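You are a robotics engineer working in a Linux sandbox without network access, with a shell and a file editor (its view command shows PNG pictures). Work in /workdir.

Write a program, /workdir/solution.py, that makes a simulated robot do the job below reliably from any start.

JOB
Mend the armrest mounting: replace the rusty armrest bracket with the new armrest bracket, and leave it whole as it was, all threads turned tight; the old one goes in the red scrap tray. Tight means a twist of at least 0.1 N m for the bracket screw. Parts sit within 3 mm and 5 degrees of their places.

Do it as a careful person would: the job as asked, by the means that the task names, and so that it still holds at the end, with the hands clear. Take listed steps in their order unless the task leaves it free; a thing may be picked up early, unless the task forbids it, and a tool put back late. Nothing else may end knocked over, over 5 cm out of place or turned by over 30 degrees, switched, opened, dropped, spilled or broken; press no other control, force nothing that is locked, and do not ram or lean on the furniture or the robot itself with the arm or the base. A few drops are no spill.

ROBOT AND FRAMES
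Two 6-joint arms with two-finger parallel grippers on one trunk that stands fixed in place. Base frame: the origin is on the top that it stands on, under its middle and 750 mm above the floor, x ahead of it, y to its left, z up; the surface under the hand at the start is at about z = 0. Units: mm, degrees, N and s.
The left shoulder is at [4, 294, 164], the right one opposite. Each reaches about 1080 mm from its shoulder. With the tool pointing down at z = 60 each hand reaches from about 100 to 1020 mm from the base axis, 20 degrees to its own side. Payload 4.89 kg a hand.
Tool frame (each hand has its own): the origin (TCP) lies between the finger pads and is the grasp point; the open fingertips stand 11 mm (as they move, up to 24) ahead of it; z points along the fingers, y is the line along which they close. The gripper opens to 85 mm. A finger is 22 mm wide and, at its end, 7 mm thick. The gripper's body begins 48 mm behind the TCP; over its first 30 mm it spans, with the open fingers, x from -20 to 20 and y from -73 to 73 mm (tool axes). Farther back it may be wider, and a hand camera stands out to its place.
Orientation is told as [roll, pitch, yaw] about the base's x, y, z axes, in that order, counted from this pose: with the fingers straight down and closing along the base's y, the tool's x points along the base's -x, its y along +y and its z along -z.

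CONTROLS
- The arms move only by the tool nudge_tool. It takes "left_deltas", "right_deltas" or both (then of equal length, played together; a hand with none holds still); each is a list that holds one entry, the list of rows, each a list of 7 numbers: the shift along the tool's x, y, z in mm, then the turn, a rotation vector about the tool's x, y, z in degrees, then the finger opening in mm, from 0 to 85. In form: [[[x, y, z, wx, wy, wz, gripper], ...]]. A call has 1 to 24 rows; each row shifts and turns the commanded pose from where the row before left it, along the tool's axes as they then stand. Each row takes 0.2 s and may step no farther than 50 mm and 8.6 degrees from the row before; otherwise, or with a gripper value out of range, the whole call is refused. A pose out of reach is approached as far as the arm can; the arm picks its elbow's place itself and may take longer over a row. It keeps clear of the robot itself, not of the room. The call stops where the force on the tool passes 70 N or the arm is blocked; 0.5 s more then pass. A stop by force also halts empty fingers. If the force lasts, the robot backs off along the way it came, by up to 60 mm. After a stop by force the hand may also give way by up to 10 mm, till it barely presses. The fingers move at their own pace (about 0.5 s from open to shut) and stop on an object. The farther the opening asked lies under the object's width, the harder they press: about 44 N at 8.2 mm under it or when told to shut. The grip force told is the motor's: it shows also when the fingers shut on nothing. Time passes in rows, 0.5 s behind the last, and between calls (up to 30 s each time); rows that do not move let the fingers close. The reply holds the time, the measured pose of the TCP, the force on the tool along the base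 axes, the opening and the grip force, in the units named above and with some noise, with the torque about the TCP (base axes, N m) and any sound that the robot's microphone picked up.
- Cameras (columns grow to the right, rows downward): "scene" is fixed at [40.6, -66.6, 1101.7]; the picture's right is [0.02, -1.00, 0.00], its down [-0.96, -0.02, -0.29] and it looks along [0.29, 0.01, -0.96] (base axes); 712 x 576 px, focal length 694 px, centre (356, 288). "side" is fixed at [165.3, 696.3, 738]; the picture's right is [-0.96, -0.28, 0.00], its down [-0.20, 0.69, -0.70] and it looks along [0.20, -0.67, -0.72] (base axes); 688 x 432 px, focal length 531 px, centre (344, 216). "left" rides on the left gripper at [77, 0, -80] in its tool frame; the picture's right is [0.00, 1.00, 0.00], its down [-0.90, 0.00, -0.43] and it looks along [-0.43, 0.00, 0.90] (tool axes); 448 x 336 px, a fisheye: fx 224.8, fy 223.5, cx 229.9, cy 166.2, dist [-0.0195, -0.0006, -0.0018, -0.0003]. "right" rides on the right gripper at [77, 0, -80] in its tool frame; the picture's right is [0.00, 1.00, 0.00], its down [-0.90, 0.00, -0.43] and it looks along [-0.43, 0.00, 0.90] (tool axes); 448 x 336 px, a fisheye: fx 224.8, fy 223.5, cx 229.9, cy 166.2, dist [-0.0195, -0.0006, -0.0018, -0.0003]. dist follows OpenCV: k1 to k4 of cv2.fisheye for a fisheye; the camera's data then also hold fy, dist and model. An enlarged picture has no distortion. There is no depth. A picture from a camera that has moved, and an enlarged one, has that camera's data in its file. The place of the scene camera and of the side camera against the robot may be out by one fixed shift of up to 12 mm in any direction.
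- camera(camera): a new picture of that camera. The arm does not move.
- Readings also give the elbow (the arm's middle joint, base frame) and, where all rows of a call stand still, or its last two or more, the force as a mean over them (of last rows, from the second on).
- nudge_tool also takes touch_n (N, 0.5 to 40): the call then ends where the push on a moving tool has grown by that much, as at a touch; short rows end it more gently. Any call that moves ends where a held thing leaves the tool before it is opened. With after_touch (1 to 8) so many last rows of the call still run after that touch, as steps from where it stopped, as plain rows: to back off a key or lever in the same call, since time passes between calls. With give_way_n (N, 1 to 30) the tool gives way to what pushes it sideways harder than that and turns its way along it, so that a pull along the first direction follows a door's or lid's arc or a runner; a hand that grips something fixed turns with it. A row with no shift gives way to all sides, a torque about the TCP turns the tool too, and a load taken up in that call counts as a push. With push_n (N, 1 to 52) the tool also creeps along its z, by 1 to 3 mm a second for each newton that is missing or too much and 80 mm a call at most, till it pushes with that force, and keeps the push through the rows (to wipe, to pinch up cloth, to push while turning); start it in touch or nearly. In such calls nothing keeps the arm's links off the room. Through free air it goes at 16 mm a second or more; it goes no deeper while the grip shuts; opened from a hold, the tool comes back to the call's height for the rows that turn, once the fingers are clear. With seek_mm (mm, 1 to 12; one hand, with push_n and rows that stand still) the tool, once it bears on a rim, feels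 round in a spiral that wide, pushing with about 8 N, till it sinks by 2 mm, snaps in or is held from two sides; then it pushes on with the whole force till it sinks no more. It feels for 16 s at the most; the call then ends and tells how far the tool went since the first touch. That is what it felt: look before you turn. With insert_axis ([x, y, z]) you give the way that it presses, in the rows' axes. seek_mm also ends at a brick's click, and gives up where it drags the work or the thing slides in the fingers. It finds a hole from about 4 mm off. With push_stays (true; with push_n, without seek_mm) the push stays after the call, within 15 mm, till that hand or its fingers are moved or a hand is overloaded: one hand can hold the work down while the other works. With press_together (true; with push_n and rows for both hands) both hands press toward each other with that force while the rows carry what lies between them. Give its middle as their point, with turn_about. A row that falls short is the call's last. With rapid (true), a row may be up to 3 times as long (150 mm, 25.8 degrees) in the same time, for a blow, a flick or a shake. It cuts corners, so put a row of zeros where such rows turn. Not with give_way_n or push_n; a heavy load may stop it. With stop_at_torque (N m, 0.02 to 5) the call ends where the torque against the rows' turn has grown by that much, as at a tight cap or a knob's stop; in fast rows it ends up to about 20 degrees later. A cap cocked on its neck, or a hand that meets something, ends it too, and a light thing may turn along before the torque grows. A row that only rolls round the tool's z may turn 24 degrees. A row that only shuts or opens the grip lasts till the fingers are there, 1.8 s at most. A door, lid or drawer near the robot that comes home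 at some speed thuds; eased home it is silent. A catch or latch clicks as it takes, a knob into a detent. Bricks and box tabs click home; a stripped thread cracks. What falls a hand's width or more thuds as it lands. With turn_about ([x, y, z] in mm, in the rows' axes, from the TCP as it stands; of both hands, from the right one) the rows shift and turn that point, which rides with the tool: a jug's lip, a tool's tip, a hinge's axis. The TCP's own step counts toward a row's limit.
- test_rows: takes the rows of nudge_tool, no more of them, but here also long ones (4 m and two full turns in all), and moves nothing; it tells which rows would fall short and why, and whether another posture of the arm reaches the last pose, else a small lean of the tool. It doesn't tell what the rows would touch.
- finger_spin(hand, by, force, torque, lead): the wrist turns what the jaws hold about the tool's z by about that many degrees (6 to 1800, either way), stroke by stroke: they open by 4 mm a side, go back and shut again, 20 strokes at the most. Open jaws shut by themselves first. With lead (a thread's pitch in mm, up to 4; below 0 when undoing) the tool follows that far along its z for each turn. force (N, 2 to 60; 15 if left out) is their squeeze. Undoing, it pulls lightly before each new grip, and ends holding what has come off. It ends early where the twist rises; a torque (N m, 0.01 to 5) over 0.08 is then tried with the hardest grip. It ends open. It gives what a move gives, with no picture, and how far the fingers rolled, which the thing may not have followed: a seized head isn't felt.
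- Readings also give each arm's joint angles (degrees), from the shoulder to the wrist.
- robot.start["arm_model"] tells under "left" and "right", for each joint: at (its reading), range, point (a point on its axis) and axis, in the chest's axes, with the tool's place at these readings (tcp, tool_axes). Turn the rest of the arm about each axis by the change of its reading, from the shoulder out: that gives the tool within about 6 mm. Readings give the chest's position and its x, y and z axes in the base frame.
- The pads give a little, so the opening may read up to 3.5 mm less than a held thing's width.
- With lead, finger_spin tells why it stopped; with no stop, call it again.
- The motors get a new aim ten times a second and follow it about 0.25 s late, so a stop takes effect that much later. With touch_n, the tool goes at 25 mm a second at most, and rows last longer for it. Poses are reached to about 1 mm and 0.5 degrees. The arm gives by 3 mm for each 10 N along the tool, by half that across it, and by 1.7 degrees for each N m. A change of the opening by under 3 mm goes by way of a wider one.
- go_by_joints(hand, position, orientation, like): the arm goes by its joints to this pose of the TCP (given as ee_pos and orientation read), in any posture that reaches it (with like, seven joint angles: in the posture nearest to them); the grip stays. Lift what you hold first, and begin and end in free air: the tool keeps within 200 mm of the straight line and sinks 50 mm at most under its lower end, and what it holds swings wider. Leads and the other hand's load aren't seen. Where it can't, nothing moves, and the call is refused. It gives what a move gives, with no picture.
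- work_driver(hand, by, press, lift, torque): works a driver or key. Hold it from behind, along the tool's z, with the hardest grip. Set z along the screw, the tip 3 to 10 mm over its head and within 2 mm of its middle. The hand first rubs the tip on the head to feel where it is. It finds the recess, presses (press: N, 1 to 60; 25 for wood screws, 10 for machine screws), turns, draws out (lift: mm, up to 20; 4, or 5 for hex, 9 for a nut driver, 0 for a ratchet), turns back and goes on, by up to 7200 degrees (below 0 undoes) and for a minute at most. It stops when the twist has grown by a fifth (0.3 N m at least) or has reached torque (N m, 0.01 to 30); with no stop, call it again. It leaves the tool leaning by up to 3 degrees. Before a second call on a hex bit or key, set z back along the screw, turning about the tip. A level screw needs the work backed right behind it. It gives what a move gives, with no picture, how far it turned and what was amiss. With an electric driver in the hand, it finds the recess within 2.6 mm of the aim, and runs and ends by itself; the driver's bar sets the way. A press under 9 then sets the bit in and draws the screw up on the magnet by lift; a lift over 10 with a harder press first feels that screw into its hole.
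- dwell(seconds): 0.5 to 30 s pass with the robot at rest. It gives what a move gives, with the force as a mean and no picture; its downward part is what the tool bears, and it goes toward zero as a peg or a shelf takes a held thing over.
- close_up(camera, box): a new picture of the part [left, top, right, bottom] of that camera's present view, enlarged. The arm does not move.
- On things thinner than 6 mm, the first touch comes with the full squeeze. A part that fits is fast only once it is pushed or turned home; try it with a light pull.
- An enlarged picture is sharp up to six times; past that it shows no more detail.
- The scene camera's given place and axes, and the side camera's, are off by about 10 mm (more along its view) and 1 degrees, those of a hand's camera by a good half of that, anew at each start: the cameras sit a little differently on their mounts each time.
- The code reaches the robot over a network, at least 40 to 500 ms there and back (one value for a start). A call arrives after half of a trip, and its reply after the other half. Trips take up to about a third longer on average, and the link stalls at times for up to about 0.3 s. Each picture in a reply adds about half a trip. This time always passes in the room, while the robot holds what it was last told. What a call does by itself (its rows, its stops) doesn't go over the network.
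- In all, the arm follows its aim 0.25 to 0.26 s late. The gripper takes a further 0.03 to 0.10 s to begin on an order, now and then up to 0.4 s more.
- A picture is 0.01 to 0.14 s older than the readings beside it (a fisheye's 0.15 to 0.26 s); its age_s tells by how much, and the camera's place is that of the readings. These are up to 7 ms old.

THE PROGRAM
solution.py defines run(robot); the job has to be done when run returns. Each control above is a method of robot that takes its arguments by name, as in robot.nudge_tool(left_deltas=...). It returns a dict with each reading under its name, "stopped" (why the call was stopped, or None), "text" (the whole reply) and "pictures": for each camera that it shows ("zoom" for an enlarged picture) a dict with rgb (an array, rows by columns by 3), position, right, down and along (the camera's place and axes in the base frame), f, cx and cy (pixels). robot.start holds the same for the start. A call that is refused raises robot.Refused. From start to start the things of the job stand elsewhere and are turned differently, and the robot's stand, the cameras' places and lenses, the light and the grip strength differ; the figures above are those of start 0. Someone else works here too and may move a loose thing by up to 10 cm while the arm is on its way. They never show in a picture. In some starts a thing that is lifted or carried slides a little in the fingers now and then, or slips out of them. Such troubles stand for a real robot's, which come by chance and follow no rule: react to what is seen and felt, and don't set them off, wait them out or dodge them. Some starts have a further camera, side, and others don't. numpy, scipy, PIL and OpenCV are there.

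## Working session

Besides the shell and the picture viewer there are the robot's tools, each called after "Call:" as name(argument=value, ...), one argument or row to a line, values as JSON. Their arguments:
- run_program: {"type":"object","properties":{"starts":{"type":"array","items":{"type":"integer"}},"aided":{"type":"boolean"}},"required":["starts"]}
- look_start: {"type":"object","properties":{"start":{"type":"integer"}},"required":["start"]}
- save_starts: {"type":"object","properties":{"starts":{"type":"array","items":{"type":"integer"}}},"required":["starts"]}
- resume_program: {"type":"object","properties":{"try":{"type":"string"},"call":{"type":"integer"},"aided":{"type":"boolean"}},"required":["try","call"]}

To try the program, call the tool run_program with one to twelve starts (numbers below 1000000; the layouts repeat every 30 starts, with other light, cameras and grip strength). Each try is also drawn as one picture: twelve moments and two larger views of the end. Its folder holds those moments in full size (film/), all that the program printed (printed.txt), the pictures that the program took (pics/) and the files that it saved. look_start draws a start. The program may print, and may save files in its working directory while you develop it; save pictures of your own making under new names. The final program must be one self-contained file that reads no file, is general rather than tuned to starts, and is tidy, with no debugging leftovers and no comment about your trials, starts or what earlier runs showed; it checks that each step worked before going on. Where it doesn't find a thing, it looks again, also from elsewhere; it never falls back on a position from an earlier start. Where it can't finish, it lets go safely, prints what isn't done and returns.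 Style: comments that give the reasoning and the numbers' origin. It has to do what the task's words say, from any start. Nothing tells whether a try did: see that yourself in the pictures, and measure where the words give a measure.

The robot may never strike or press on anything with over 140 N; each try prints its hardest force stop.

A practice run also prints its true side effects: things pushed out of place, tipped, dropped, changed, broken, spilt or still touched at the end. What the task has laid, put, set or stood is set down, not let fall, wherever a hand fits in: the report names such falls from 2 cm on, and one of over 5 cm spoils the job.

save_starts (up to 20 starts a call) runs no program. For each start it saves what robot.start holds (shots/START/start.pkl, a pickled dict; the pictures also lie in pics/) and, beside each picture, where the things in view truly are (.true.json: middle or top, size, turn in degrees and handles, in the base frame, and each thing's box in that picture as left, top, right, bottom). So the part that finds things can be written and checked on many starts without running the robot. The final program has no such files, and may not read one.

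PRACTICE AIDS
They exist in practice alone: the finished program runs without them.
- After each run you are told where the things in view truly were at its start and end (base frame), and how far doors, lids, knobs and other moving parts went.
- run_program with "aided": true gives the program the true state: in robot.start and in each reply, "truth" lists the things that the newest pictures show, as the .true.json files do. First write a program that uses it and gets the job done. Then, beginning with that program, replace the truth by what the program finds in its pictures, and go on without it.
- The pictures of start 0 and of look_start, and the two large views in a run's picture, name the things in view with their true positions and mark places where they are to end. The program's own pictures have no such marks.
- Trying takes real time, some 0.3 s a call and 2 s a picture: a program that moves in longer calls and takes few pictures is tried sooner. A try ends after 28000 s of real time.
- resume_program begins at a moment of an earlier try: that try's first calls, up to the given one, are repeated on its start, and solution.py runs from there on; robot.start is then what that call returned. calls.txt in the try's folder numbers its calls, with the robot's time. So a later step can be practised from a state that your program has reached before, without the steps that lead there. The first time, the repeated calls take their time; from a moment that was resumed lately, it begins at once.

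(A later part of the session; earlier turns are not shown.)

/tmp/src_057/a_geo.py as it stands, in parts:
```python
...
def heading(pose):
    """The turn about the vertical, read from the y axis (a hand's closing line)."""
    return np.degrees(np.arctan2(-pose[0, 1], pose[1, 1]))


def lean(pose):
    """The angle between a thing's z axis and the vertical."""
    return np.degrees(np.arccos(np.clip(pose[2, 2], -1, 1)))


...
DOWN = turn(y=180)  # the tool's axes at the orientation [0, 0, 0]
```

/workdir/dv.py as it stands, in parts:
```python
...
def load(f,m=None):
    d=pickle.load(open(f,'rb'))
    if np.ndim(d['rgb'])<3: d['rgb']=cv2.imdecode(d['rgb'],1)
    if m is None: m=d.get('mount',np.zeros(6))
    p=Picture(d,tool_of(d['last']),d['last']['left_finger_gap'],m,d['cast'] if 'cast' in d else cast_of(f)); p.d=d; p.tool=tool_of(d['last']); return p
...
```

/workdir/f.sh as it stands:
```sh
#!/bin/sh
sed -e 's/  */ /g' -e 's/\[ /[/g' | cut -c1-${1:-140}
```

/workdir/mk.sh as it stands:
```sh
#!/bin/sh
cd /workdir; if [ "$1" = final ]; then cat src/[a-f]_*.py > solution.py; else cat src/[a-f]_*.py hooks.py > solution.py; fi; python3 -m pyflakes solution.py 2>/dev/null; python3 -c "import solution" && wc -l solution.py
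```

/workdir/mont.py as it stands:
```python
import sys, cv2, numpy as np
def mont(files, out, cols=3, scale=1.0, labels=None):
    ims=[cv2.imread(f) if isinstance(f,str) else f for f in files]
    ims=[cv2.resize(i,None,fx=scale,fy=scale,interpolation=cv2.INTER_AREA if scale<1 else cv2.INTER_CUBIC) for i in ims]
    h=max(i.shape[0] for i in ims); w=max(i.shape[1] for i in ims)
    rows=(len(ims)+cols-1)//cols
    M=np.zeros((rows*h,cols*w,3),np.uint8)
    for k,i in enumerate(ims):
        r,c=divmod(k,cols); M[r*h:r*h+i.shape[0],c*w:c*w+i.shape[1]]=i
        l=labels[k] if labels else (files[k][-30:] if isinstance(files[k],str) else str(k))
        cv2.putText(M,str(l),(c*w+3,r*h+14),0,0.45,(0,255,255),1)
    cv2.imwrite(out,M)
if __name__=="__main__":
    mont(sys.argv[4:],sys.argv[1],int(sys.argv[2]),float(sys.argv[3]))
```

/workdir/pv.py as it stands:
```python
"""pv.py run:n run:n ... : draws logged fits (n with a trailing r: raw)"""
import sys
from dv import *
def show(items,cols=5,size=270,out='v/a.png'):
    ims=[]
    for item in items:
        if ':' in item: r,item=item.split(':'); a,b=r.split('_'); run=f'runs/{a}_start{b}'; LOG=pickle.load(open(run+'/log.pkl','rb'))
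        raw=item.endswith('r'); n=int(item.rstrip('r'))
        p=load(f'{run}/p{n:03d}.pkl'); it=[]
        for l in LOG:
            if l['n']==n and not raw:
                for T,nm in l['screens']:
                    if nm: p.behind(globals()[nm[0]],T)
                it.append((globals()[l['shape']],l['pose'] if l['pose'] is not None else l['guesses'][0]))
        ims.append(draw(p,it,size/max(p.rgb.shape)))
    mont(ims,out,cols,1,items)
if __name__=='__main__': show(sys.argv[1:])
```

Call:
run_program(
  starts=[308,309,310,311,312,313,314,315,316,317,318,319],
  aided=true,
)

```text
start 308: the program ran to its end; ended at 668 s after 474 calls; force stops 0; side effects: none; picture: runs/058_start308/film.png
truly, at the start (base frame, mm): armrest bracket middle [206.0, 109.0, 37.0], turned -98.0 degrees; armrest bracket middle [355.0, -380.0, 79.0], turned 90.0 degrees; screw cover middle [355.0, -45.0, 84.0], turned -90.0 degrees; screw cover middle [355.0, -355.0, 84.0], turned -90.0 degrees; rusty armrest bracket middle [355.0, -20.0, 79.0], turned -90.0 degrees; scrap top [289.0, 337.0, 4.0], turned -94.0 degrees; seat leaflet middle [561.0, 327.0, 133.0], turned -93.0 degrees; screw block middle [415.0, 140.0, 6.0], turned -90.0 degrees; typist seat middle [355.0, -200.0, 43.0], turned -90.0 degrees; cross screwdriver middle [335.0, 482.0, 101.0], turned 3.0 degrees; red scrap tray middle [289.0, 337.0, 13.0], turned -94.0 degrees; electric cross screwdriver middle [251.0, 478.0, 159.0], turned 3.0 degrees; way bar (green end pushed in: it drives in; red: o middle [251.0, 483.0, 108.0], slid to -5.0 (shut -5.0, open 5.0)
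truly, at the end (base frame, mm): armrest bracket middle [355.0, -19.0, 79.0], turned -90.0 degrees; armrest bracket middle [355.0, -380.0, 79.0], turned 90.0 degrees; screw cover middle [355.0, -45.0, 84.0], turned -90.0 degrees; screw cover middle [355.0, -355.0, 84.0], turned -90.0 degrees; rusty armrest bracket middle [287.0, 336.0, 21.0], turned 86.0 degrees; scrap top [289.0, 337.0, 4.0], turned -94.0 degrees; typist seat middle [355.0, -200.0, 43.0], turned -90.0 degrees; screw block middle [415.0, 140.0, 6.0], turned -90.0 degrees; bracket rest middle [206.0, 109.0, 14.0], turned -98.0 degrees
truly, parts that move: way bar (green end pushed in: it drives in; red: o slides from -5 (shut) to 5 (open) mm: -5 at the start, -5 to 5 on the way, 5 at the end; electric cross screwdriver shaft turns from 0 (shut) to 360 (open) degrees: 0 at the start, -0.1 to 14628.6 on the way, 6744.1 at the end
trouble: stopped in row 3 (left hand): the held thing left the tool; the commanded pose is now the measured one   [t 635, call 445]

start 309: the program ran to its end; ended at 774 s after 456 calls; force stops 0; side effects: none; picture: runs/058_start309/film.png
truly, at the start (base frame, mm): armrest bracket middle [207.0, 192.0, 37.0], turned -94.0 degrees; armrest bracket middle [405.0, -330.0, 79.0], turned 90.0 degrees; screw cover middle [405.0, 5.0, 84.0], turned -90.0 degrees; screw cover middle [405.0, -305.0, 84.0], turned -90.0 degrees; rusty armrest bracket middle [405.0, 30.0, 79.0], turned -90.0 degrees; scrap top [359.0, 397.0, 4.0], turned -93.0 degrees; seat leaflet middle [614.0, 368.0, 133.0], turned -90.0 degrees; typist seat middle [405.0, -150.0, 43.0], turned -90.0 degrees; screw block middle [465.0, 190.0, 6.0], turned -90.0 degrees;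 cross screwdriver middle [434.0, 525.0, 101.0], turned 0.0 degrees; electric cross screwdriver middle [350.0, 525.0, 159.0], turned 0.0 degrees; red scrap tray middle [359.0, 397.0, 13.0], turned -93.0 degrees; way bar (green end pushed in: it drives in; red: o middle [350.0, 530.0, 108.0], slid to -5.0 (shut -5.0, open 5.0); tool block middle [393.0, 525.0, 35.0], turned 0.0 degrees; electric cross screwdriver shaft middle [350.0, 525.0, 55.0], turned to 0.0 degrees (shut 0.0, open 360.0)
truly, at the end (base frame, mm): armrest bracket middle [403.0, 31.0, 79.0], turned -89.0 degrees; armrest bracket middle [405.0, -329.0, 79.0], turned 90.0 degrees; screw cover middle [404.0, 6.0, 84.0], turned -89.0 degrees; screw cover middle [405.0, -304.0, 84.0], turned -90.0 degrees; rusty armrest bracket middle [350.0, 396.0, 21.0], turned 87.0 degrees; scrap top [359.0, 397.0, 4.0], turned -93.0 degrees; typist seat middle [405.0, -149.0, 43.0], turned -90.0 degrees; screw block middle [465.0, 192.0, 6.0], turned -90.0 degrees; bracket rest middle [207.0, 192.0, 14.0], turned -94.0 degrees
truly, parts that move: way bar (green end pushed in: it drives in; red: o slides from -5 (shut) to 5 (open) mm: -5 at the start, -5 to 5 on the way, 5 at the end; electric cross screwdriver shaft turns from 0 (shut) to 360 (open) degrees: 0 at the start, 0 to 15801.9 on the way, 8699.9 at the end

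start 310: the program ran to its end; ended at 683 s after 487 calls; force stops 0; side effects: none; picture: runs/058_start310/film.png
truly, at the start (base frame, mm): armrest bracket middle [251.0, 97.0, 37.0], turned -97.0 degrees; armrest bracket middle [405.0, -430.0, 79.0], turned 90.0 degrees; screw cover middle [405.0, -95.0, 84.0], turned -90.0 degrees; screw cover middle [405.0, -405.0, 84.0], turned -90.0 degrees; rusty armrest bracket middle [405.0, -70.0, 79.0], turned -90.0 degrees; scrap top [256.0, 260.0, 4.0], turned -93.0 degrees; seat leaflet middle [625.0, 218.0, 133.0], turned -91.0 degrees; screw block middle [465.0, 90.0, 6.0], turned -90.0 degrees; typist seat middle [405.0, -250.0, 43.0], turned -90.0 degrees; cross screwdriver middle [398.0, 422.0, 101.0], turned -15.0 degrees
truly, at the end (base frame, mm): armrest bracket middle [404.0, -70.0, 79.0], turned -89.0 degrees; armrest bracket middle [405.0, -430.0, 79.0], turned 90.0 degrees; screw cover middle [405.0, -95.0, 84.0], turned -90.0 degrees; screw cover middle [405.0, -405.0, 84.0], turned -90.0 degrees; rusty armrest bracket middle [255.0, 259.0, 21.0], turned 87.0 degrees; scrap top [256.0, 260.0, 4.0], turned -93.0 degrees; typist seat middle [405.0, -250.0, 43.0], turned -90.0 degrees; screw block middle [466.0, 87.0, 6.0], turned -89.0 degrees; bracket rest middle [251.0, 97.0, 14.0], turned -97.0 degrees; seat leaflet middle [625.0, 218.0, 133.0], turned -91.0 degrees
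truly, parts that move: way bar (green end pushed in: it drives in; red: o slides from -5 (shut) to 5 (open) mm: -5 at the start, -5 to 5 on the way, 5 at the end; electric cross screwdriver shaft turns from 0 (shut) to 360 (open) degrees: 0 at the start, 0 to 14987.5 on the way, 5773.1 at the end

start 311: the program ran to its end; ended at 754 s after 481 calls; force stops 0; side effects: none; picture: runs/058_start311/film.png
truly, at the start (base frame, mm): armrest bracket middle [236.0, 76.0, 37.0], turned -110.0 degrees; armrest bracket middle [405.0, -430.0, 79.0], turned 90.0 degrees; screw cover middle [405.0, -95.0, 84.0], turned -90.0 degrees; screw cover middle [405.0, -405.0, 84.0], turned -90.0 degrees; rusty armrest bracket middle [405.0, -70.0, 79.0], turned -90.0 degrees; scrap top [258.0, 315.0, 4.0], turned -96.0 degrees; seat leaflet middle [612.0, 281.0, 133.0], turned -90.0 degrees; typist seat middle [405.0, -250.0, 43.0], turned -90.0 degrees; screw block middle [465.0, 90.0, 6.0], turned -90.0 degrees
truly, at the end (base frame, mm): armrest bracket middle [404.0, -70.0, 79.0], turned -90.0 degrees; armrest bracket middle [405.0, -430.0, 79.0], turned 90.0 degrees; screw cover middle [405.0, -95.0, 84.0], turned -90.0 degrees; screw cover middle [405.0, -405.0, 84.0], turned -90.0 degrees; rusty armrest bracket middle [258.0, 314.0, 21.0], turned 84.0 degrees; scrap top [258.0, 315.0, 4.0], turned -96.0 degrees; typist seat middle [405.0, -250.0, 43.0], turned -90.0 degrees; screw block middle [465.0, 90.0, 6.0], turned -90.0 degrees; bracket rest middle [236.0, 76.0, 14.0], turned -110.0 degrees
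truly, parts that move: way bar (green end pushed in: it drives in; red: o slides from -5 (shut) to 5 (open) mm: -5 at the start, -5 to 5 on the way, 5 at the end; electric cross screwdriver shaft turns from 0 (shut) to 360 (open) degrees: 0 at the start, -0.2 to 15326.1 on the way, 6475.7 at the end
trouble: the screw is not felt to be tight   [t 596, call 377]

start 312: the program ran to its end; ended at 716 s after 457 calls; force stops 0; side effects: none; picture: runs/058_start312/film.png
truly, at the start (base frame, mm): armrest bracket middle [246.0, 204.0, 37.0], turned -74.0 degrees; armrest bracket middle [405.0, -330.0, 79.0], turned 90.0 degrees; screw cover middle [405.0, 5.0, 84.0], turned -90.0 degrees; screw cover middle [405.0, -305.0, 84.0], turned -90.0 degrees; rusty armrest bracket middle [405.0, 30.0, 79.0], turned -90.0 degrees; scrap top [327.0, 393.0, 4.0], turned -90.0 degrees; seat leaflet middle [595.0, 306.0, 133.0], turned -90.0 degrees; typist seat middle [405.0, -150.0, 43.0], turned -90.0 degrees; screw block middle [465.0, 190.0, 6.0], turned -90.0 degrees; red scrap tray middle [327.0, 393.0, 13.0], turned -90.0 degrees; cross screwdriver middle [325.0, 536.0, 101.0], turned 3.0 degrees; bracket rest middle [246.0, 204.0, 14.0], turned -74.0 degrees; electric cross screwdriver middle [241.0, 532.0, 159.0], turned 3.0 degrees
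truly, at the end (base frame, mm): armrest bracket middle [405.0, 32.0, 79.0], turned -90.0 degrees; armrest bracket middle [405.0, -328.0, 79.0], turned 90.0 degrees; screw cover middle [405.0, 7.0, 84.0], turned -90.0 degrees; screw cover middle [405.0, -303.0, 84.0], turned -90.0 degrees; rusty armrest bracket middle [327.0, 391.0, 21.0], turned 90.0 degrees; scrap top [327.0, 393.0, 4.0], turned -90.0 degrees; typist seat middle [405.0, -148.0, 43.0], turned -90.0 degrees; screw block middle [465.0, 191.0, 6.0], turned -90.0 degrees; bracket rest middle [246.0, 204.0, 14.0], turned -74.0 degrees; seat leaflet middle [595.0, 306.0, 133.0], turned -90.0 degrees
truly, parts that move: way bar (green end pushed in: it drives in; red: o slides from -5 (shut) to 5 (open) mm: -5 at the start, -5 to 5 on the way, 5 at the end; electric cross screwdriver shaft turns from 0 (shut) to 360 (open) degrees: -0 at the start, -0 to 14844.1 on the way, 6128 at the end

start 313: the program ran to its end; ended at 646 s after 452 calls; force stops 0; side effects: none; picture: runs/058_start313/film.png
truly, at the start (base frame, mm): armrest bracket middle [175.0, 75.0, 37.0], turned -83.0 degrees; armrest bracket middle [355.0, -430.0, 79.0], turned 90.0 degrees; screw cover middle [355.0, -95.0, 84.0], turned -90.0 degrees; screw cover middle [355.0, -405.0, 84.0], turned -90.0 degrees; rusty armrest bracket middle [355.0, -70.0, 79.0], turned -90.0 degrees; scrap top [273.0, 246.0, 4.0], turned -93.0 degrees; seat leaflet middle [563.0, 230.0, 133.0], turned -95.0 degrees; typist seat middle [355.0, -250.0, 43.0], turned -90.0 degrees; screw block middle [415.0, 90.0, 6.0], turned -90.0 degrees; cross screwdriver middle [343.0, 356.0, 101.0], turned -6.0 degrees
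truly, at the end (base frame, mm): armrest bracket middle [356.0, -70.0, 79.0], turned -90.0 degrees; armrest bracket middle [355.0, -430.0, 79.0], turned 90.0 degrees; screw cover middle [355.0, -95.0, 84.0], turned -90.0 degrees; screw cover middle [355.0, -405.0, 84.0], turned -90.0 degrees; rusty armrest bracket middle [272.0, 247.0, 21.0], turned 88.0 degrees; scrap top [273.0, 246.0, 4.0], turned -93.0 degrees; typist seat middle [355.0, -250.0, 43.0], turned -90.0 degrees; screw block middle [415.0, 89.0, 6.0], turned -90.0 degrees; bracket rest middle [175.0, 75.0, 14.0], turned -83.0 degrees; seat leaflet middle [563.0, 230.0, 133.0], turned -95.0 degrees
truly, parts that move: way bar (green end pushed in: it drives in; red: o slides from -5 (shut) to 5 (open) mm: -5 at the start, -5 to 5 on the way, 5 at the end; electric cross screwdriver shaft turns from 0 (shut) to 360 (open) degrees: 0 at the start, 0 to 14848.8 on the way, 6908.4 at the end

start 314: the program ran to its end; ended at 660 s after 454 calls; force stops 0; side effects: none; picture: runs/058_start314/film.png
truly, at the start (base frame, mm): armrest bracket middle [173.0, 123.0, 37.0], turned -91.0 degrees; armrest bracket middle [355.0, -380.0, 79.0], turned 90.0 degrees; screw cover middle [355.0, -45.0, 84.0], turned -90.0 degrees; screw cover middle [355.0, -355.0, 84.0], turned -90.0 degrees; rusty armrest bracket middle [355.0, -20.0, 79.0], turned -90.0 degrees; scrap top [282.0, 284.0, 4.0], turned -92.0 degrees; seat leaflet middle [564.0, 270.0, 133.0], turned -87.0 degrees; typist seat middle [355.0, -200.0, 43.0], turned -90.0 degrees; screw block middle [415.0, 140.0, 6.0], turned -90.0 degrees
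truly, at the end (base frame, mm): armrest bracket middle [355.0, -20.0, 79.0], turned -90.0 degrees; armrest bracket middle [355.0, -380.0, 79.0], turned 90.0 degrees; screw cover middle [355.0, -45.0, 84.0], turned -89.0 degrees; screw cover middle [355.0, -355.0, 84.0], turned -90.0 degrees; rusty armrest bracket middle [282.0, 280.0, 21.0], turned 89.0 degrees; scrap top [282.0, 284.0, 4.0], turned -92.0 degrees; typist seat middle [355.0, -200.0, 43.0], turned -90.0 degrees; screw block middle [415.0, 140.0, 6.0], turned -90.0 degrees; bracket rest middle [173.0, 123.0, 14.0], turned -91.0 degrees; seat leaflet middle [564.0, 270.0, 133.0], turned -87.0 degrees
truly, parts that move: way bar (green end pushed in: it drives in; red: o slides from -5 (shut) to 5 (open) mm: -5 at the start, -5 to 5 on the way, 5 at the end; electric cross screwdriver shaft turns from 0 (shut) to 360 (open) degrees: -0 at the start, -0 to 15145.9 on the way, 6550.9 at the end

start 315: the program ran to its end; ended at 703 s after 482 calls; force stops 0; side effects: none; picture: runs/058_start315/film.png
truly, at the start (base frame, mm): armrest bracket middle [185.0, 214.0, 37.0], turned -93.0 degrees; armrest bracket middle [305.0, -330.0, 79.0], turned 90.0 degrees; screw cover middle [305.0, 5.0, 84.0], turned -90.0 degrees; screw cover middle [305.0, -305.0, 84.0], turned -90.0 degrees; rusty armrest bracket middle [305.0, 30.0, 79.0], turned -90.0 degrees; scrap top [294.0, 383.0, 4.0], turned -88.0 degrees; seat leaflet middle [530.0, 314.0, 133.0], turned -90.0 degrees; typist seat middle [305.0, -150.0, 43.0], turned -90.0 degrees; screw block middle [365.0, 190.0, 6.0], turned -90.0 degrees; cross screwdriver middle [343.0, 562.0, 101.0], turned 1.0 degrees;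 red scrap tray middle [294.0, 383.0, 13.0], turned -88.0 degrees; electric cross screwdriver middle [260.0, 562.0, 159.0], turned 1.0 degrees; way bar (green end pushed in: it drives in; red: o middle [259.0, 567.0, 108.0], slid to -5.0 (shut -5.0, open 5.0); tool block middle [302.0, 562.0, 35.0], turned 1.0 degrees
truly, at the end (base frame, mm): armrest bracket middle [305.0, 32.0, 79.0], turned -90.0 degrees; armrest bracket middle [305.0, -328.0, 79.0], turned 90.0 degrees; screw cover middle [305.0, 7.0, 84.0], turned -90.0 degrees; screw cover middle [305.0, -303.0, 84.0], turned -90.0 degrees; rusty armrest bracket middle [295.0, 381.0, 21.0], turned 93.0 degrees; scrap top [294.0, 383.0, 4.0], turned -88.0 degrees; typist seat middle [305.0, -148.0, 43.0], turned -90.0 degrees; screw block middle [365.0, 192.0, 6.0], turned -90.0 degrees; bracket rest middle [185.0, 214.0, 14.0], turned -93.0 degrees; seat leaflet middle [530.0, 314.0, 133.0], turned -90.0 degrees
truly, parts that move: way bar (green end pushed in: it drives in; red: o slides from -5 (shut) to 5 (open) mm: -5 at the start, -5 to 5 on the way, 5 at the end; electric cross screwdriver shaft turns from 0 (shut) to 360 (open) degrees: 0 at the start, 0 to 14845.5 on the way, 6170.1 at the end
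trouble: the screw is not felt to be tight   [t 586, call 401]

start 316: the program ran to its end; ended at 781 s after 510 calls; force stops 0; side effects: none; picture: runs/058_start316/film.png
truly, at the start (base frame, mm): armrest bracket middle [153.0, 222.0, 37.0], turned -86.0 degrees; armrest bracket middle [355.0, -330.0, 79.0], turned 90.0 degrees; screw cover middle [355.0, 5.0, 84.0], turned -90.0 degrees; screw cover middle [355.0, -305.0, 84.0], turned -90.0 degrees; rusty armrest bracket middle [355.0, 30.0, 79.0], turned -90.0 degrees; scrap top [260.0, 388.0, 4.0], turned -98.0 degrees; seat leaflet middle [572.0, 324.0, 133.0], turned -90.0 degrees; screw block middle [415.0, 190.0, 6.0], turned -90.0 degrees; typist seat middle [355.0, -150.0, 43.0], turned -90.0 degrees; cross screwdriver middle [380.0, 555.0, 101.0], turned 8.0 degrees; electric cross screwdriver middle [297.0, 543.0, 159.0], turned 8.0 degrees; red scrap tray middle [260.0, 388.0, 13.0], turned -98.0 degrees
truly, at the end (base frame, mm): armrest bracket middle [356.0, 30.0, 79.0], turned -90.0 degrees; armrest bracket middle [355.0, -330.0, 79.0], turned 90.0 degrees; screw cover middle [356.0, 5.0, 84.0], turned -90.0 degrees; screw cover middle [355.0, -305.0, 84.0], turned -90.0 degrees; rusty armrest bracket middle [257.0, 387.0, 21.0], turned 83.0 degrees; scrap top [260.0, 388.0, 4.0], turned -98.0 degrees; typist seat middle [355.0, -150.0, 43.0], turned -90.0 degrees; screw block middle [415.0, 190.0, 6.0], turned -90.0 degrees; bracket rest middle [153.0, 222.0, 14.0], turned -86.0 degrees; seat leaflet middle [572.0, 324.0, 133.0], turned -90.0 degrees
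truly, parts that move: way bar (green end pushed in: it drives in; red: o slides from -5 (shut) to 5 (open) mm: -5 at the start, -5 to 5 on the way, 5 at the end; electric cross screwdriver shaft turns from 0 (shut) to 360 (open) degrees: 0 at the start, 0 to 17490.9 on the way, 10722 at the end
trouble: the hand has not got to where it was sent   [t 400, call 264]
trouble: a move was refused: row 1 steps farther than a row can; nothing moved   [t 409, call 271]

start 317: the program ran to its end; ended at 671 s after 462 calls; force stops 0; side effects: none; picture: runs/058_start317/film.png
truly, at the start (base frame, mm): armrest bracket middle [294.0, 100.0, 37.0], turned -79.0 degrees; armrest bracket middle [405.0, -430.0, 79.0], turned 90.0 degrees; screw cover middle [405.0, -95.0, 84.0], turned -90.0 degrees; screw cover middle [405.0, -405.0, 84.0], turned -90.0 degrees; rusty armrest bracket middle [405.0, -70.0, 79.0], turned -90.0 degrees; scrap top [354.0, 284.0, 4.0], turned -89.0 degrees; seat leaflet middle [622.0, 273.0, 133.0], turned -89.0 degrees; screw block middle [465.0, 90.0, 6.0], turned -90.0 degrees; typist seat middle [405.0, -250.0, 43.0], turned -90.0 degrees; cross screwdriver middle [442.0, 419.0, 101.0], turned 3.0 degrees; electric cross screwdriver middle [359.0, 416.0, 159.0], turned 3.0 degrees; red scrap tray middle [354.0, 284.0, 13.0], turned -89.0 degrees; bracket rest middle [294.0, 100.0, 14.0], turned -79.0 degrees; way bar (green end pushed in: it drives in; red: o middle [358.0, 420.0, 108.0], slid to -5.0 (shut -5.0, open 5.0); tool block middle [401.0, 417.0, 35.0], turned 3.0 degrees; electric cross screwdriver shaft middle [359.0, 415.0, 55.0], turned to 0.0 degrees (shut 0.0, open 360.0)
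truly, at the end (base frame, mm): armrest bracket middle [404.0, -70.0, 79.0], turned -90.0 degrees; armrest bracket middle [405.0, -430.0, 79.0], turned 90.0 degrees; screw cover middle [404.0, -95.0, 84.0], turned -90.0 degrees; screw cover middle [405.0, -405.0, 84.0], turned -90.0 degrees; rusty armrest bracket middle [354.0, 283.0, 21.0], turned 91.0 degrees; scrap top [354.0, 284.0, 4.0], turned -89.0 degrees; typist seat middle [405.0, -250.0, 43.0], turned -90.0 degrees; screw block middle [465.0, 90.0, 6.0], turned -90.0 degrees; bracket rest middle [294.0, 100.0, 14.0], turned -79.0 degrees
truly, parts that move: way bar (green end pushed in: it drives in; red: o slides from -5 (shut) to 5 (open) mm: -5 at the start, -5 to 5 on the way, 5 at the end; electric cross screwdriver shaft turns from 0 (shut) to 360 (open) degrees: 0 at the start, 0 to 17169.3 on the way, 9153.2 at the end

start 318: the program ran to its end; ended at 725 s after 458 calls; force stops 0; side effects: none; picture: runs/058_start318/film.png
truly, at the start (base frame, mm): armrest bracket middle [306.0, 97.0, 37.0], turned -93.0 degrees; armrest bracket middle [405.0, -430.0, 79.0], turned 90.0 degrees; screw cover middle [405.0, -95.0, 84.0], turned -90.0 degrees; screw cover middle [405.0, -405.0, 84.0], turned -90.0 degrees; rusty armrest bracket middle [405.0, -70.0, 79.0], turned -90.0 degrees; scrap top [264.0, 271.0, 4.0], turned -82.0 degrees; seat leaflet middle [617.0, 285.0, 133.0], turned -92.0 degrees; screw block middle [465.0, 90.0, 6.0], turned -90.0 degrees; typist seat middle [405.0, -250.0, 43.0], turned -90.0 degrees; bracket rest middle [306.0, 97.0, 14.0], turned -93.0 degrees; cross screwdriver middle [358.0, 409.0, 101.0], turned -4.0 degrees; red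 scrap tray middle [264.0, 271.0, 13.0], turned -82.0 degrees; electric cross screwdriver middle [275.0, 417.0, 159.0], turned -4.0 degrees; way bar (green end pushed in: it drives in; red: o middle [275.0, 421.0, 108.0], slid to -5.0 (shut -5.0, open 5.0); tool block middle [317.0, 412.0, 35.0], turned -4.0 degrees
truly, at the end (base frame, mm): armrest bracket middle [406.0, -68.0, 79.0], turned -90.0 degrees; armrest bracket middle [405.0, -428.0, 79.0], turned 90.0 degrees; screw cover middle [406.0, -93.0, 84.0], turned -90.0 degrees; screw cover middle [405.0, -403.0, 84.0], turned -90.0 degrees; rusty armrest bracket middle [265.0, 270.0, 21.0], turned 98.0 degrees; scrap top [264.0, 271.0, 4.0], turned -82.0 degrees; typist seat middle [406.0, -248.0, 43.0], turned -90.0 degrees; screw block middle [465.0, 90.0, 6.0], turned -90.0 degrees; bracket rest middle [306.0, 97.0, 14.0], turned -93.0 degrees
truly, parts that move: way bar (green end pushed in: it drives in; red: o slides from -5 (shut) to 5 (open) mm: -5 at the start, -5 to 5 on the way, 5 at the end; electric cross screwdriver shaft turns from 0 (shut) to 360 (open) degrees: 0 at the start, 0 to 15115.8 on the way, 7106.8 at the end

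start 319: the program ran to its end; ended at 703 s after 460 calls; force stops 0; side effects: none; picture: runs/058_start319/film.png
truly, at the start (base frame, mm): armrest bracket middle [243.0, 101.0, 37.0], turned -96.0 degrees; armrest bracket middle [355.0, -430.0, 79.0], turned 90.0 degrees; screw cover middle [355.0, -95.0, 84.0], turned -90.0 degrees; screw cover middle [355.0, -405.0, 84.0], turned -90.0 degrees; rusty armrest bracket middle [355.0, -70.0, 79.0], turned -90.0 degrees; scrap top [287.0, 278.0, 4.0], turned -91.0 degrees; seat leaflet middle [555.0, 240.0, 133.0], turned -88.0 degrees; screw block middle [415.0, 90.0, 6.0], turned -90.0 degrees; typist seat middle [355.0, -250.0, 43.0], turned -90.0 degrees; cross screwdriver middle [361.0, 445.0, 101.0], turned -8.0 degrees; red scrap tray middle [287.0, 278.0, 13.0], turned -91.0 degrees; bracket rest middle [243.0, 101.0, 14.0], turned -96.0 degrees; electric cross screwdriver middle [278.0, 458.0, 159.0], turned -8.0 degrees
truly, at the end (base frame, mm): armrest bracket middle [355.0, -69.0, 79.0], turned -90.0 degrees; armrest bracket middle [355.0, -430.0, 79.0], turned 90.0 degrees; screw cover middle [355.0, -95.0, 84.0], turned -90.0 degrees; screw cover middle [355.0, -405.0, 84.0], turned -90.0 degrees; rusty armrest bracket middle [285.0, 278.0, 21.0], turned 88.0 degrees; scrap top [287.0, 278.0, 4.0], turned -91.0 degrees; typist seat middle [355.0, -250.0, 43.0], turned -90.0 degrees; screw block middle [415.0, 90.0, 6.0], turned -90.0 degrees; bracket rest middle [243.0, 101.0, 14.0], turned -96.0 degrees; seat leaflet middle [555.0, 240.0, 133.0], turned -88.0 degrees
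truly, parts that move: way bar (green end pushed in: it drives in; red: o slides from -5 (shut) to 5 (open) mm: -5 at the start, -5 to 5 on the way, 5 at the end; electric cross screwdriver shaft turns from 0 (shut) to 360 (open) degrees: 0 at the start, -0.1 to 15048.2 on the way, 6882.7 at the end
```

```bash
cd /workdir && grep -B8 -A14 "trouble: the hand has not" runs/058_start316/dev.txt | ./f.sh 170; echo; grep -B6 -A14 "trouble" runs/058_start308/dev.txt | ./f.sh 170; echo; for s in 311 315; do grep -B4 -A7 "trouble" runs/058_start$s/dev.txt | ./f.sh 220; done
```

```text
 p052 RUSTY OK [257.3 416.1 62.4] 171.8 [0.9, 0.9] [1.0, 1.0] err [-0.7 0.3 -0.6] tilt 8/8
 touch t 365.5 [255.7, 351.0, 50.0] [0.2, 8.2, -8.8] F [-0.4, 0.4, -2.4] T [-0.16, 0.01, -0.04] gap 26.1 
 release: off [-1.2 0.4 -0.7 -0.1 -0.2 -0.2]
 p053 TRAY OK [259.7 388.1 25. ] -8.4 [0.88, 0.88] [0.6] err [-0.3 0.1 -0.5] tilt 0/0
 p054 RUSTY OK [260.3 410.9 14.9] 173.0 [0.78, 0.79] [1.0, 1.0] err [0.3 -0.8 -1.2] tilt 9/3
done: the rusty bracket in the tray [t 374, call 238]
 p055 NEW OK [154.3 197.3 32.6] 4.4 [0.92, 0.92] [1.0, 1.0] err [-0.6 0.2 -0.4] tilt 0/0
 grip t 394.4 [155.2, 258.2, 61.9] [-0.3, -25.3, -175.4] F [1.1, 1.6, 0.8] T [0.01, 0.16, -0.03] gap 25.9 
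trouble: the hand has not got to where it was sent [t 400, call 264]
 release: off [0. 0. 0. -0. -0. -0.]
 STOP t 409.3 [157.0, 260.0, 157.4] [0.0, -24.7, -175.4] F [0.2, -0.5, -0.2] T [0.0, 0.02, 0.04] gap 45.6 
trouble: a move was refused: row 1 steps farther than a row can; nothing moved [t 409, call 271]
 p056 NEW NONE [158.5 198.6 122.7] 4.5 [0.3, 0.31] [0.4, 1.0] err [-5.6 -2.4 89.6] tilt 0/1
 p058 NEW OK [163.8 201.7 31.8] 3.2 [0.93, 0.93] [1.0, 1.0] err [0.4 0.6 -1.1] tilt 0/1
 p059 NEW OK [163.2 201.2 32.7] 3.3 [0.87, 0.87] [1.0, 1.0] err [-0.2 0.2 -0.3] tilt 0/0
 grip t 448.2 [164.1, 262.6, 65.3] [0.0, -14.8, -176.6] F [-0.4, -0.2, 1.7] T [-0.04, -0.18, 0.03] gap 26.1 
 p060 BARE OK [354.4 5.4 75. ] 0.2 [0.86, 0.86] [0.9, 1.0] err [-0.2 0.4 0. ] tilt 0/0
 p061 NEW OK [356.4 7.4 105.9] 0.5 [0.41, 0.94] [1.0, 1.0] err [-0.2 0.4 0.5] tilt 21/20
 touch t 465.9 [364.8, 65.4, 120.1] [0.0, -35.4, 179.9] F [1.8, -0.1, -3.5] T [0.15, -0.05, 0.06] gap 26.1 
 touch t 473.6 [366.7, 66.5, 105.4] [0.1, -35.4, 179.8] F [0.8, -0.3, -3.4] T [0.01, 0.15, 0.07] gap 26.1 
 release: off [1.8 0.1 0.3 -0.2 0.1 0.2]
 p062 NEW OK [355.1 5.4 75.2] -0.3 [0.93, 0.93] [1.0, 1.0] err [-0.8 0.5 0. ] tilt 0/0
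done: the new bracket on the pins [t 485, call 319]

 touch t 613.6 [250.3, 478.3, 215.6] [-0.3, 0.3, 2.7] F [0.0, 0.5, -2.8] T [-0.01, -0.03, 0.01] gap 42.0 
 release: off [-0.1 0.8 0.8 -0.2 0. -0.2]
done: the driver put back [t 617, call 431]
 p086 COVER OK [394. -154.6 70.2] 0.1 [1.0, 1.0] [1.0] err [-1. 0.4 -0.3] tilt 0/0
 grip t 629.5 [394.0, -154.6, 98.1] [0.1, -0.6, 0.2] F [-0.3, 0.0, 1.1] T [0.02, 0.13, -0.03] gap 31.5 
 STOP t 634.6 [394.7, -155.6, 161.5] [0.1, -0.6, 0.2] F [0.1, -0.5, -0.2] T [0.02, -0.01, 0.0] gap 0.0 e commanded pose is now the measured one
trouble: stopped in row 3 (left hand): the held thing left the tool; the commanded pose is now the measured one [t 635, call 445]
 p087 COVER OK [394.1 -155.4 69.8] 0.2 [1.0, 1.0] [1.0] err [-0.9 -0.4 -0.7] tilt 0/0
 grip t 646.6 [393.8, -155.9, 97.6] [0.3, 0.2, 0.2] F [0.7, 0.0, 0.4] T [-0.01, -0.05, 0.01] gap 31.6 
 p088 NEW OK [353.9 -44.1 75. ] 0.0 [0.71, 0.78] [1.0, 1.0] err [-1.1 -0.1 0. ] tilt 0/0
 p089 COVER OK [413.4 -110.9 144.4] 0.2 [0.89, 0.89] [1.0] err [-0.4 -0.9 -2.1] tilt 0/1
 touch t 660.4 [354.0, -43.9, 111.2] [0.4, -0.4, 0.1] F [-0.7, -0.9, 1.7] T [-0.04, 0.08, 0.04] gap 31.6 
 > heard: snap t 663.1
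 push t 663.1 [353.6, -44.6, 103.0] [0.4, -0.1, 0.1] F [-1.0, 0.1, 2.0] T [0.0, -0.04, 0.0] gap 31.6 e commanded pose is now the measured one
 release: off [-0.2 -1. -1.4 -0. 0.6 0.1]
 p090 COVER OK [354.3 -44.9 73.9] 0.1 [0.99, 0.99] [1.0] err [-0.8 0.1 -1.6] tilt 0/1
done: the cover put on [t 667, call 473]

 p081 NEW OK [404. -94.8 75. ] -0.0 [0.89, 0.89] [1.0, 0.8] err [-1. 0.2 0. ] tilt 0/0
 p082 DRIVER OK [336.9 -95.8 317.7] -0.2 [0.84, 0.88] [1.0] err [0.3 0.1 0.7] tilt None/0
 touch t 564.5 [339.4, -95.6, 286.2] [0.2, 0.4, -0.1] F [0.5, 0.4, -2.3] T [0.01, -0.02, 0.02] gap 42.1 
 in: 285.3/-3 285.3/-2 284.8/-1 284.6/3 283.6/0 283.6/3 283.4/5 283.0/4 282.3/5 281.6/3 281.0/4 280.1/6 279.3/3 278.4/6 278.9/2 277.8/1 277.6/6 277.0/10 276.5/11 275.9/24 T [0.32, 0.21, 0.1] False
trouble: the screw is not felt to be tight [t 596, call 377]
 p083 NEW OK [403.8 -94.8 75. ] -0.0 [0.9, 0.9] [1.0, 1.0] err [-1.1 0.2 0. ] tilt 0/0
 p084 DRIVER OK [337. -94.2 318.8] 0.3 [0.94, 0.94] [1.0] err [0.1 0.1 0.8] tilt None/0
 touch t 610.6 [339.1, -96.6, 277.0] [0.1, 0.2, 0.1] F [1.0, -0.1, -2.7] T [-0.02, -0.09, 0.0] gap 42.1 
 in: 277.4/-3 276.6/-0 276.2/0 275.8/2 275.3/3 276.0/6 275.6/10 274.1/4 T [0.13, -0.16, 0.39] True
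done: screw 1 driven tight [t 624, call 396]
 p085 NEW OK [404. -94.9 75. ] 0.0 [0.95, 0.95] [1.0, 1.0] err [-1. 0.1 0. ] tilt 0/0
 p086 DRIVER OK [403.5 -94.4 317.7] 0.4 [0.92, 0.92] [1.0] err [0.5 0.2 0.7] tilt None/0
 p078 NEW OK [305.5 7.2 75. ] -0.1 [0.9, 0.9] [1.0, 1.0] err [0.6 1.2 0. ] tilt 0/0
 p079 DRIVER OK [304.2 7.7 317.5] 0.1 [0.92, 0.92] [1.0] err [-0.7 0.2 0.5] tilt None/1
 touch t 556.8 [307.2, 5.2, 283.9] [0.6, 0.7, -0.1] F [0.4, 0.2, -2.7] T [0.03, -0.03, 0.0] gap 42.1 
 in: 283.7/-1 283.1/1 283.1/-0 283.1/3 282.7/4 281.9/4 281.3/4 280.6/5 279.5/7 278.7/5 277.6/6 277.0/3 276.9/1 276.1/6 274.9/3 274.2/3 273.4/7 271.5/4 270.3/4 270.3/6 T [0.04, 0.19, 0.01] False
trouble: the screw is not felt to be tight [t 586, call 401]
 p080 NEW OK [305.6 7.2 75. ] -0.1 [0.9, 0.9] [1.0, 1.0] err [0.6 1.2 0. ] tilt 0/0
 p081 DRIVER OK [306.2 6.8 325.3] -0.0 [0.7, 0.97] [1.0] err [0.5 0.7 0.3] tilt None/0
 touch t 600.7 [306.0, 5.6, 270.8] [0.3, 0.2, -0.3] F [-0.6, -0.6, -2.8] T [0.08, 0.04, 0.0] gap 42.1 
 in: 270.6/-0 269.9/0 269.6/2 269.4/3 T [0.06, 0.07, 0.22] True
done: screw 2 driven tight [t 608, call 416]
 p082 NEW OK [305.3 7.3 75. ] -0.2 [0.81, 0.81] [1.0, 1.0] err [0.4 1.3 0. ] tilt 0/0
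 p083 DRIVER OK [372.2 6.5 317.7] 0.1 [0.97, 0.97] [1.0] err [-0. 1.2 0.8] tilt None/0
```

```bash
cd /workdir && python3 - <<'E'
from dv import *
M=pickle.load(open('runs/058_start316/moves.pkl','rb'))
for m in M:
    if 375<m[8]<430: print(m[8],m[5],m[6],'aim0',m[1][:3,3],'goal',m[3][:3,3],'%.0f/%.0f'%(heading(m[3]),lean(m[3]@DOWN)),'got',m[4][:3,3],'%.0f/%.0f'%(heading(m[4]),lean(m[4]@DOWN)),m[9])
E
sed -n '255,280p' runs/058_start316/calls.txt | cut -c1-200
```

```text
382.7 24 {} aim0 [307.82 412.79 283.16] goal [164.68 257.53 283.16] -168/19 got [164.7 256.1 280.6] -168/19 [-0.2, -0.6, -0.3]
384.8 7 {} aim0 [164.7 256.1 280.6] goal [153.39 257.76 106.23] -175/20 got [154.2 258.4 105.4] -175/20 [-0.1, -0.3, 0.4]
388.0 2 {} aim0 [153.67 257.98 105.94] goal [154.81 258.53 106.21] -176/25 got [154.9 258.8 106.8] -175/25 [0.3, 0.5, 0.0]
389.7 5 {'touch_n': 12} aim0 [154.84 258.62 106.42] goal [167.55 259.51  88.36] -176/25 got [167.2 259.7  87.9] -175/25 [1.0, -0.1, -0.8]
391.2 4 {'touch_n': 12} aim0 [167.42 259.58  88.2 ] goal [159.05 258.85  70.26] -176/25 got [158.4 259.1  71. ] -176/25 [0.5, 0.5, -0.4]
392.8 4 {'touch_n': 8} aim0 [158.83 258.94  70.52] goal [154.81 258.53  61.21] -176/25 got [155.2 257.9  61.8] -175/25 [0.9, -0.2, -0.6]
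394.4 1 {} aim0 [154.95 258.31  61.42] goal [154.95 258.31  61.42] -175/25 got [155.2 258.2  61.9] -176/25 [1.1, 1.6, 0.8]
396.1 5 {'touch_n': 25} aim0 [155.04 258.27  61.59] goal [155.04 258.27  76.59] -176/25 got [155.1 259.1  76.9] -175/25 [0.0, -0.5, -4.3]
397.4 3 {} aim0 [155.06 258.56  76.7 ] goal [155.06 258.56  76.7 ] -175/25 got [155.1 259.1  76.7] -175/25 [0.0, -0.4, -6.0]
398.7 3 {} aim0 [155.07 258.75  76.7 ] goal [155.07 258.75  96.7 ] -175/25 got [154.8 259.5  95.7] -175/25 [0.3, 0.1, -4.2]
399.9 16 {} aim0 [154.98 259.01  96.35] goal [282.67   4.51 210.13] -180/0 got [156.6 259.6 147.4] -176/24 [12.7, -2.4, -17.1]
401.8 6 {'touch_n': 25} aim0 [156.6 259.6 147.4] goal [156.6 259.6 162.4] -176/24 got [157.3 258.3 157.1] -176/24 [9.5, -1.6, -11.8]
403.1 3 {} aim0 [157.3 258.3 157.1] goal [157.3 258.3 157.1] -176/24 got [157.2 258.3 157.2] -176/24 [9.3, -1.2, -11.1]
404.8 5 {} aim0 [157.27 258.3  157.13] goal [156.6 259.6 147.4] -176/24 got [158.8 260.  151.8] -175/25 [9.4, -3.6, -1.4]
406.8 1 {} aim0 [158.8 260.  151.8] goal [158.8 260.  151.8] -175/25 got [159.6 260.3 151.4] -175/25 [-0.4, -0.5, -0.3]
407.7 6 {} aim0 [159.08 260.11 151.66] goal [159.08 260.11 202.68] -175/25 got [156.8 260.  155.4] -175/25 [-0.3, 0.3, -1.3]
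409.3 24 {} aim0 [156.8 260.  155.4] goal [191.91 263.75 194.88] -28/3 got [157.  260.  157.4] -175/25 [0.2, -0.5, -0.2]
410.4 1 {} aim0 [157.  260.  157.4] goal [157.  260.  157.4] -175/25 got [157.  260.  157.4] -175/25 [0.5, 0.0, -0.2]
412.6 7 {} aim0 [157.  260.  157.4] goal [181.99 262.01 211.91] -175/25 got [183.3 262.  214.9] -175/25 [0.5, 0.2, 0.4]
418.3 24 {} aim0 [183.3 262.  214.9] goal [196.43 262.9  214.9 ] -28/3 got [197.3 262.5 214.3] -28/4 [1.1, -0.4, -0.5]
420.6 8 {} aim0 [196.73 262.76 214.69] goal [155.48 259.73 194.88] 5/10 got [155.4 259.7 194.2] 4/10 [0.5, 0.1, -0.4]
424.7 10 {} aim0 [155.45 259.72 194.64] goal [165.47 198.44 420.29] -0/0 got [164.7 198.2 418.1] -0/0 [-0.5, 0.7, 0.2]
255 386.9 s test_rows
256 388.0 s nudge_tool
257 389.7 s nudge_tool
258 391.2 s nudge_tool
259 392.8 s nudge_tool
260 394.4 s nudge_tool
261 396.1 s nudge_tool
262 397.4 s nudge_tool
263 398.7 s nudge_tool
264 399.9 s nudge_tool
265 401.8 s nudge_tool
266 403.1 s nudge_tool
267 404.8 s nudge_tool
268 406.8 s nudge_tool
269 407.7 s nudge_tool
270 407.9 s test_rows
271 409.3 s nudge_tool
272 410.4 s nudge_tool
273 412.6 s nudge_tool
274 412.8 s test_rows
275 418.3 s nudge_tool
276 420.6 s nudge_tool
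277 420.8 s close_up
278 422.0 s test_rows
279 424.7 s nudge_tool
280 424.9 s close_up
```

```bash
cd /workdir && ls runs/058_start316/ runs/058_start316/film | head -40 | tr '\n' ' '; python3 - <<'E'
from dv import *
import pv
for n in (55,56):
    p=load('runs/058_start316/p%03d.pkl'%n); l=p.d['last']; print(l['t'],l['left_joint angles'],l['left_elbow'],l['left_ee_pos'])
E
cat x11.py | head -30; ls x*.py
```

```text
runs/058_start316/: calls.txt dev.txt film film.png log.pkl moves.pkl p001.pkl p002.pkl p003.pkl p004.pkl p005.pkl p006.pkl p007.pkl p008.pkl p009.pkl p010.pkl p011.pkl p012.pkl p013.pkl p014.pkl p015.pkl p016.pkl p017.pkl p018.pkl p019.pkl p020.pkl p021.pkl p022.pkl p023.pkl p024.pkl p025.pkl p026.pkl p027.pkl p028.pkl p029.pkl p030.pkl p031.pkl p032.pkl p033.pkl 384.8 [8.0, -39.1, 0.0, 148.0, 89.3, 86.9, -167.8] [-207.6, 448.9, 494.0] [154.2, 258.4, 105.4]
420.6 [8.4, -51.6, 0.0, 138.5, 77.6, 87.5, 12.5] [-268.9, 462.8, 429.3] [155.4, 259.7, 194.2]

# experiment: drop each screw on its real way, then let the normal step recover it
def drop(self, k):
    if SPY[0].last['t'] > 700: raise Unfinished('enough')
    rng = np.random.default_rng(int(abs(SPY[0].start['left_ee_pos'][0] * 10)) + 7 * k + 1)
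    arm = self.arm; s = self.screws[k]; self.take_screw(s); m = self.mount.pose[:3, 3]
    a, b = arm.aim[:2, 3], m[:2] + [90, 185 + 34 * (1 - k)]
    share = (rng.uniform(0.2, 0.45), rng.uniform(0.45, 1.0), rng.uniform(0.02, 0.2))[k]
    x, y = a + share * (b - a)
    self.go(level([x, y, 140], 0) @ DOWN); arm.fingers(19); self.load = None; s.pose = level([x, y, 70]); arm.rise(60, pace=30)
    print('  dropped', k, round(x - m[0]), round(y - m[1]))
_steps = Job.steps
def steps(self):
    S = list(_steps(self))
    yield from S[:6]
    for k in range(3):
        yield 'drop', self.drop, k
        yield S[6 + k]
Job.steps, Job.drop = steps, drop
_recover = Job.recover
def recover(self, s):
    if SPY[0].last['t'] > 900: raise Unfinished('too long')
    return _recover(self, s)
Job.recover = recover
x1.py
x10.py
x11.py
x12.py
x13.py
x2.py
x3.py
x4.py
x5.py
x6.py
x7.py
x8.py
x9.py
```

```bash
cd /workdir && cat > solution.py <<'E'
def run(robot):
    print(robot.start['text'])
    for c in ('scene', 'side', 'left'):
        try: robot.camera(camera=c)
        except Exception as e: print(e)
E
```

```text
(no output)
```

Call:
resume_program(
  try="058_start316",
  call=264,
  aided=true,
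)

```text
start 316: the program ran to its end; ended at 401 s after 3 calls; force stops 0; side effects: ts bracket l is still touched; picture: runs/059_start316/film.png
truly, at the start (base frame, mm): armrest bracket middle [153.0, 222.0, 37.0], turned -86.0 degrees; armrest bracket middle [355.0, -330.0, 79.0], turned 90.0 degrees; screw cover middle [355.0, 5.0, 84.0], turned -90.0 degrees; screw cover middle [355.0, -305.0, 84.0], turned -90.0 degrees; rusty armrest bracket middle [355.0, 30.0, 79.0], turned -90.0 degrees; scrap top [260.0, 388.0, 4.0], turned -98.0 degrees; seat leaflet middle [572.0, 324.0, 133.0], turned -90.0 degrees; screw block middle [415.0, 190.0, 6.0], turned -90.0 degrees; typist seat middle [355.0, -150.0, 43.0], turned -90.0 degrees; cross screwdriver middle [380.0, 555.0, 101.0], turned 8.0 degrees; electric cross screwdriver middle [297.0, 543.0, 159.0], turned 8.0 degrees; red scrap tray middle [260.0, 388.0, 13.0], turned -98.0 degrees
truly, at the end (base frame, mm): armrest bracket middle [156.0, 224.0, 121.0], turned -86.0 degrees; armrest bracket middle [355.0, -330.0, 79.0], turned 90.0 degrees; bracket screw middle [416.0, 223.0, 12.0], turned -115.0 degrees; bracket screw middle [415.0, 190.0, 12.0], turned 76.0 degrees; bracket screw middle [415.0, 156.0, 12.0], turned -91.0 degrees; screw cover middle [396.0, -105.0, 79.0], turned -90.0 degrees; screw cover middle [355.0, -305.0, 84.0], turned -90.0 degrees; rusty armrest bracket middle [257.0, 387.0, 21.0], turned 83.0 degrees; scrap top [260.0, 388.0, 4.0], turned -98.0 degrees; bracket rest middle [153.0, 222.0, 14.0], turned -86.0 degrees; red scrap tray middle [260.0, 388.0, 13.0], turned -98.0 degrees; screw block middle [415.0, 190.0, 6.0], turned -90.0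 degrees; electric cross screwdriver middle [297.0, 545.0, 159.0], turned 8.0 degrees; way bar (green end pushed in: it drives in; red: o middle [296.0, 549.0, 108.0], slid to -5.0 (shut -5.0, open 5.0); electric cross screwdriver shaft middle [297.0, 543.0, 55.0], turned to 17490.7 degrees (shut 0.0, open 360.0); tool block middle [339.0, 548.0, 35.0], turned 8.0 degrees
truly, parts that move: way bar (green end pushed in: it drives in; red: o slides from -5 (shut) to 5 (open) mm: -5 at the start, -5 to -5 on the way, -5 at the end; electric cross screwdriver shaft turns from 0 (shut) to 360 (open) degrees: 0 at the start, 0 to 17490.9 on the way, 17490.7 at the end
t: 399.9
left_ee_pos: [156.8, 259.6, 147.3]
left_orientation: [0.0, -24.0, -175.5]
left_wrist_force: [11.6, -3.0, -16.2]
left_ft_torque: [0.07, -0.44, -0.03]
left_finger_gap: 26.2
left_gripper_force: 22.7
left_joint angles: [5.2, -38.7, 0.0, 141.5, 79.1, 86.0, -171.1]
left_elbow: [-207.3, 437.2, 494.1]
left hand out of reach, approached as far as the arm can: row 2 (row 2: the arm would meet the robot's body; short by 5.0 mm and 0.0 degrees)
right_ee_pos: [480.4, -483.9, 397.2]
right_orientation: [0.1, 0.0, 0.3]
right_wrist_force: [-0.3, -0.6, -0.3]
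right_ft_torque: [0.03, -0.03, 0.02]
right_finger_gap: 85.3
right_gripper_force: 0.1
right_joint angles: [-27.1, -11.4, 0.0, 92.8, 81.4, 89.9, -27.4]
right_elbow: [-12.5, -377.2, 579.4]
left joints allow a turn about the tool's z of: [0.0, 0.0]
the left upper arm leant on something, up to 17 N
chest position: [0.0, -0.0, 163.9]
chest axes: [[1.0, 0.0, 0.0], [0.0, 1.0, 0.0], [0.0, 0.0, 1.0]]
```

```bash
cd /workdir && ./mk.sh; ls runs/059_start316/pics; python3 - <<'E'
import cv2,glob,numpy as np
from mont import mont
f=sorted(glob.glob('runs/059_start316/pics/*.png'))[-3:]
mont([cv2.imread(x) for x in f],'v/a.png',2,1,[x[-12:] for x in f])
E
```

```text
1805 solution.py
305_scene.json
305_scene.png
306_side.json
306_side.png
307_left.json
307_left.png
```

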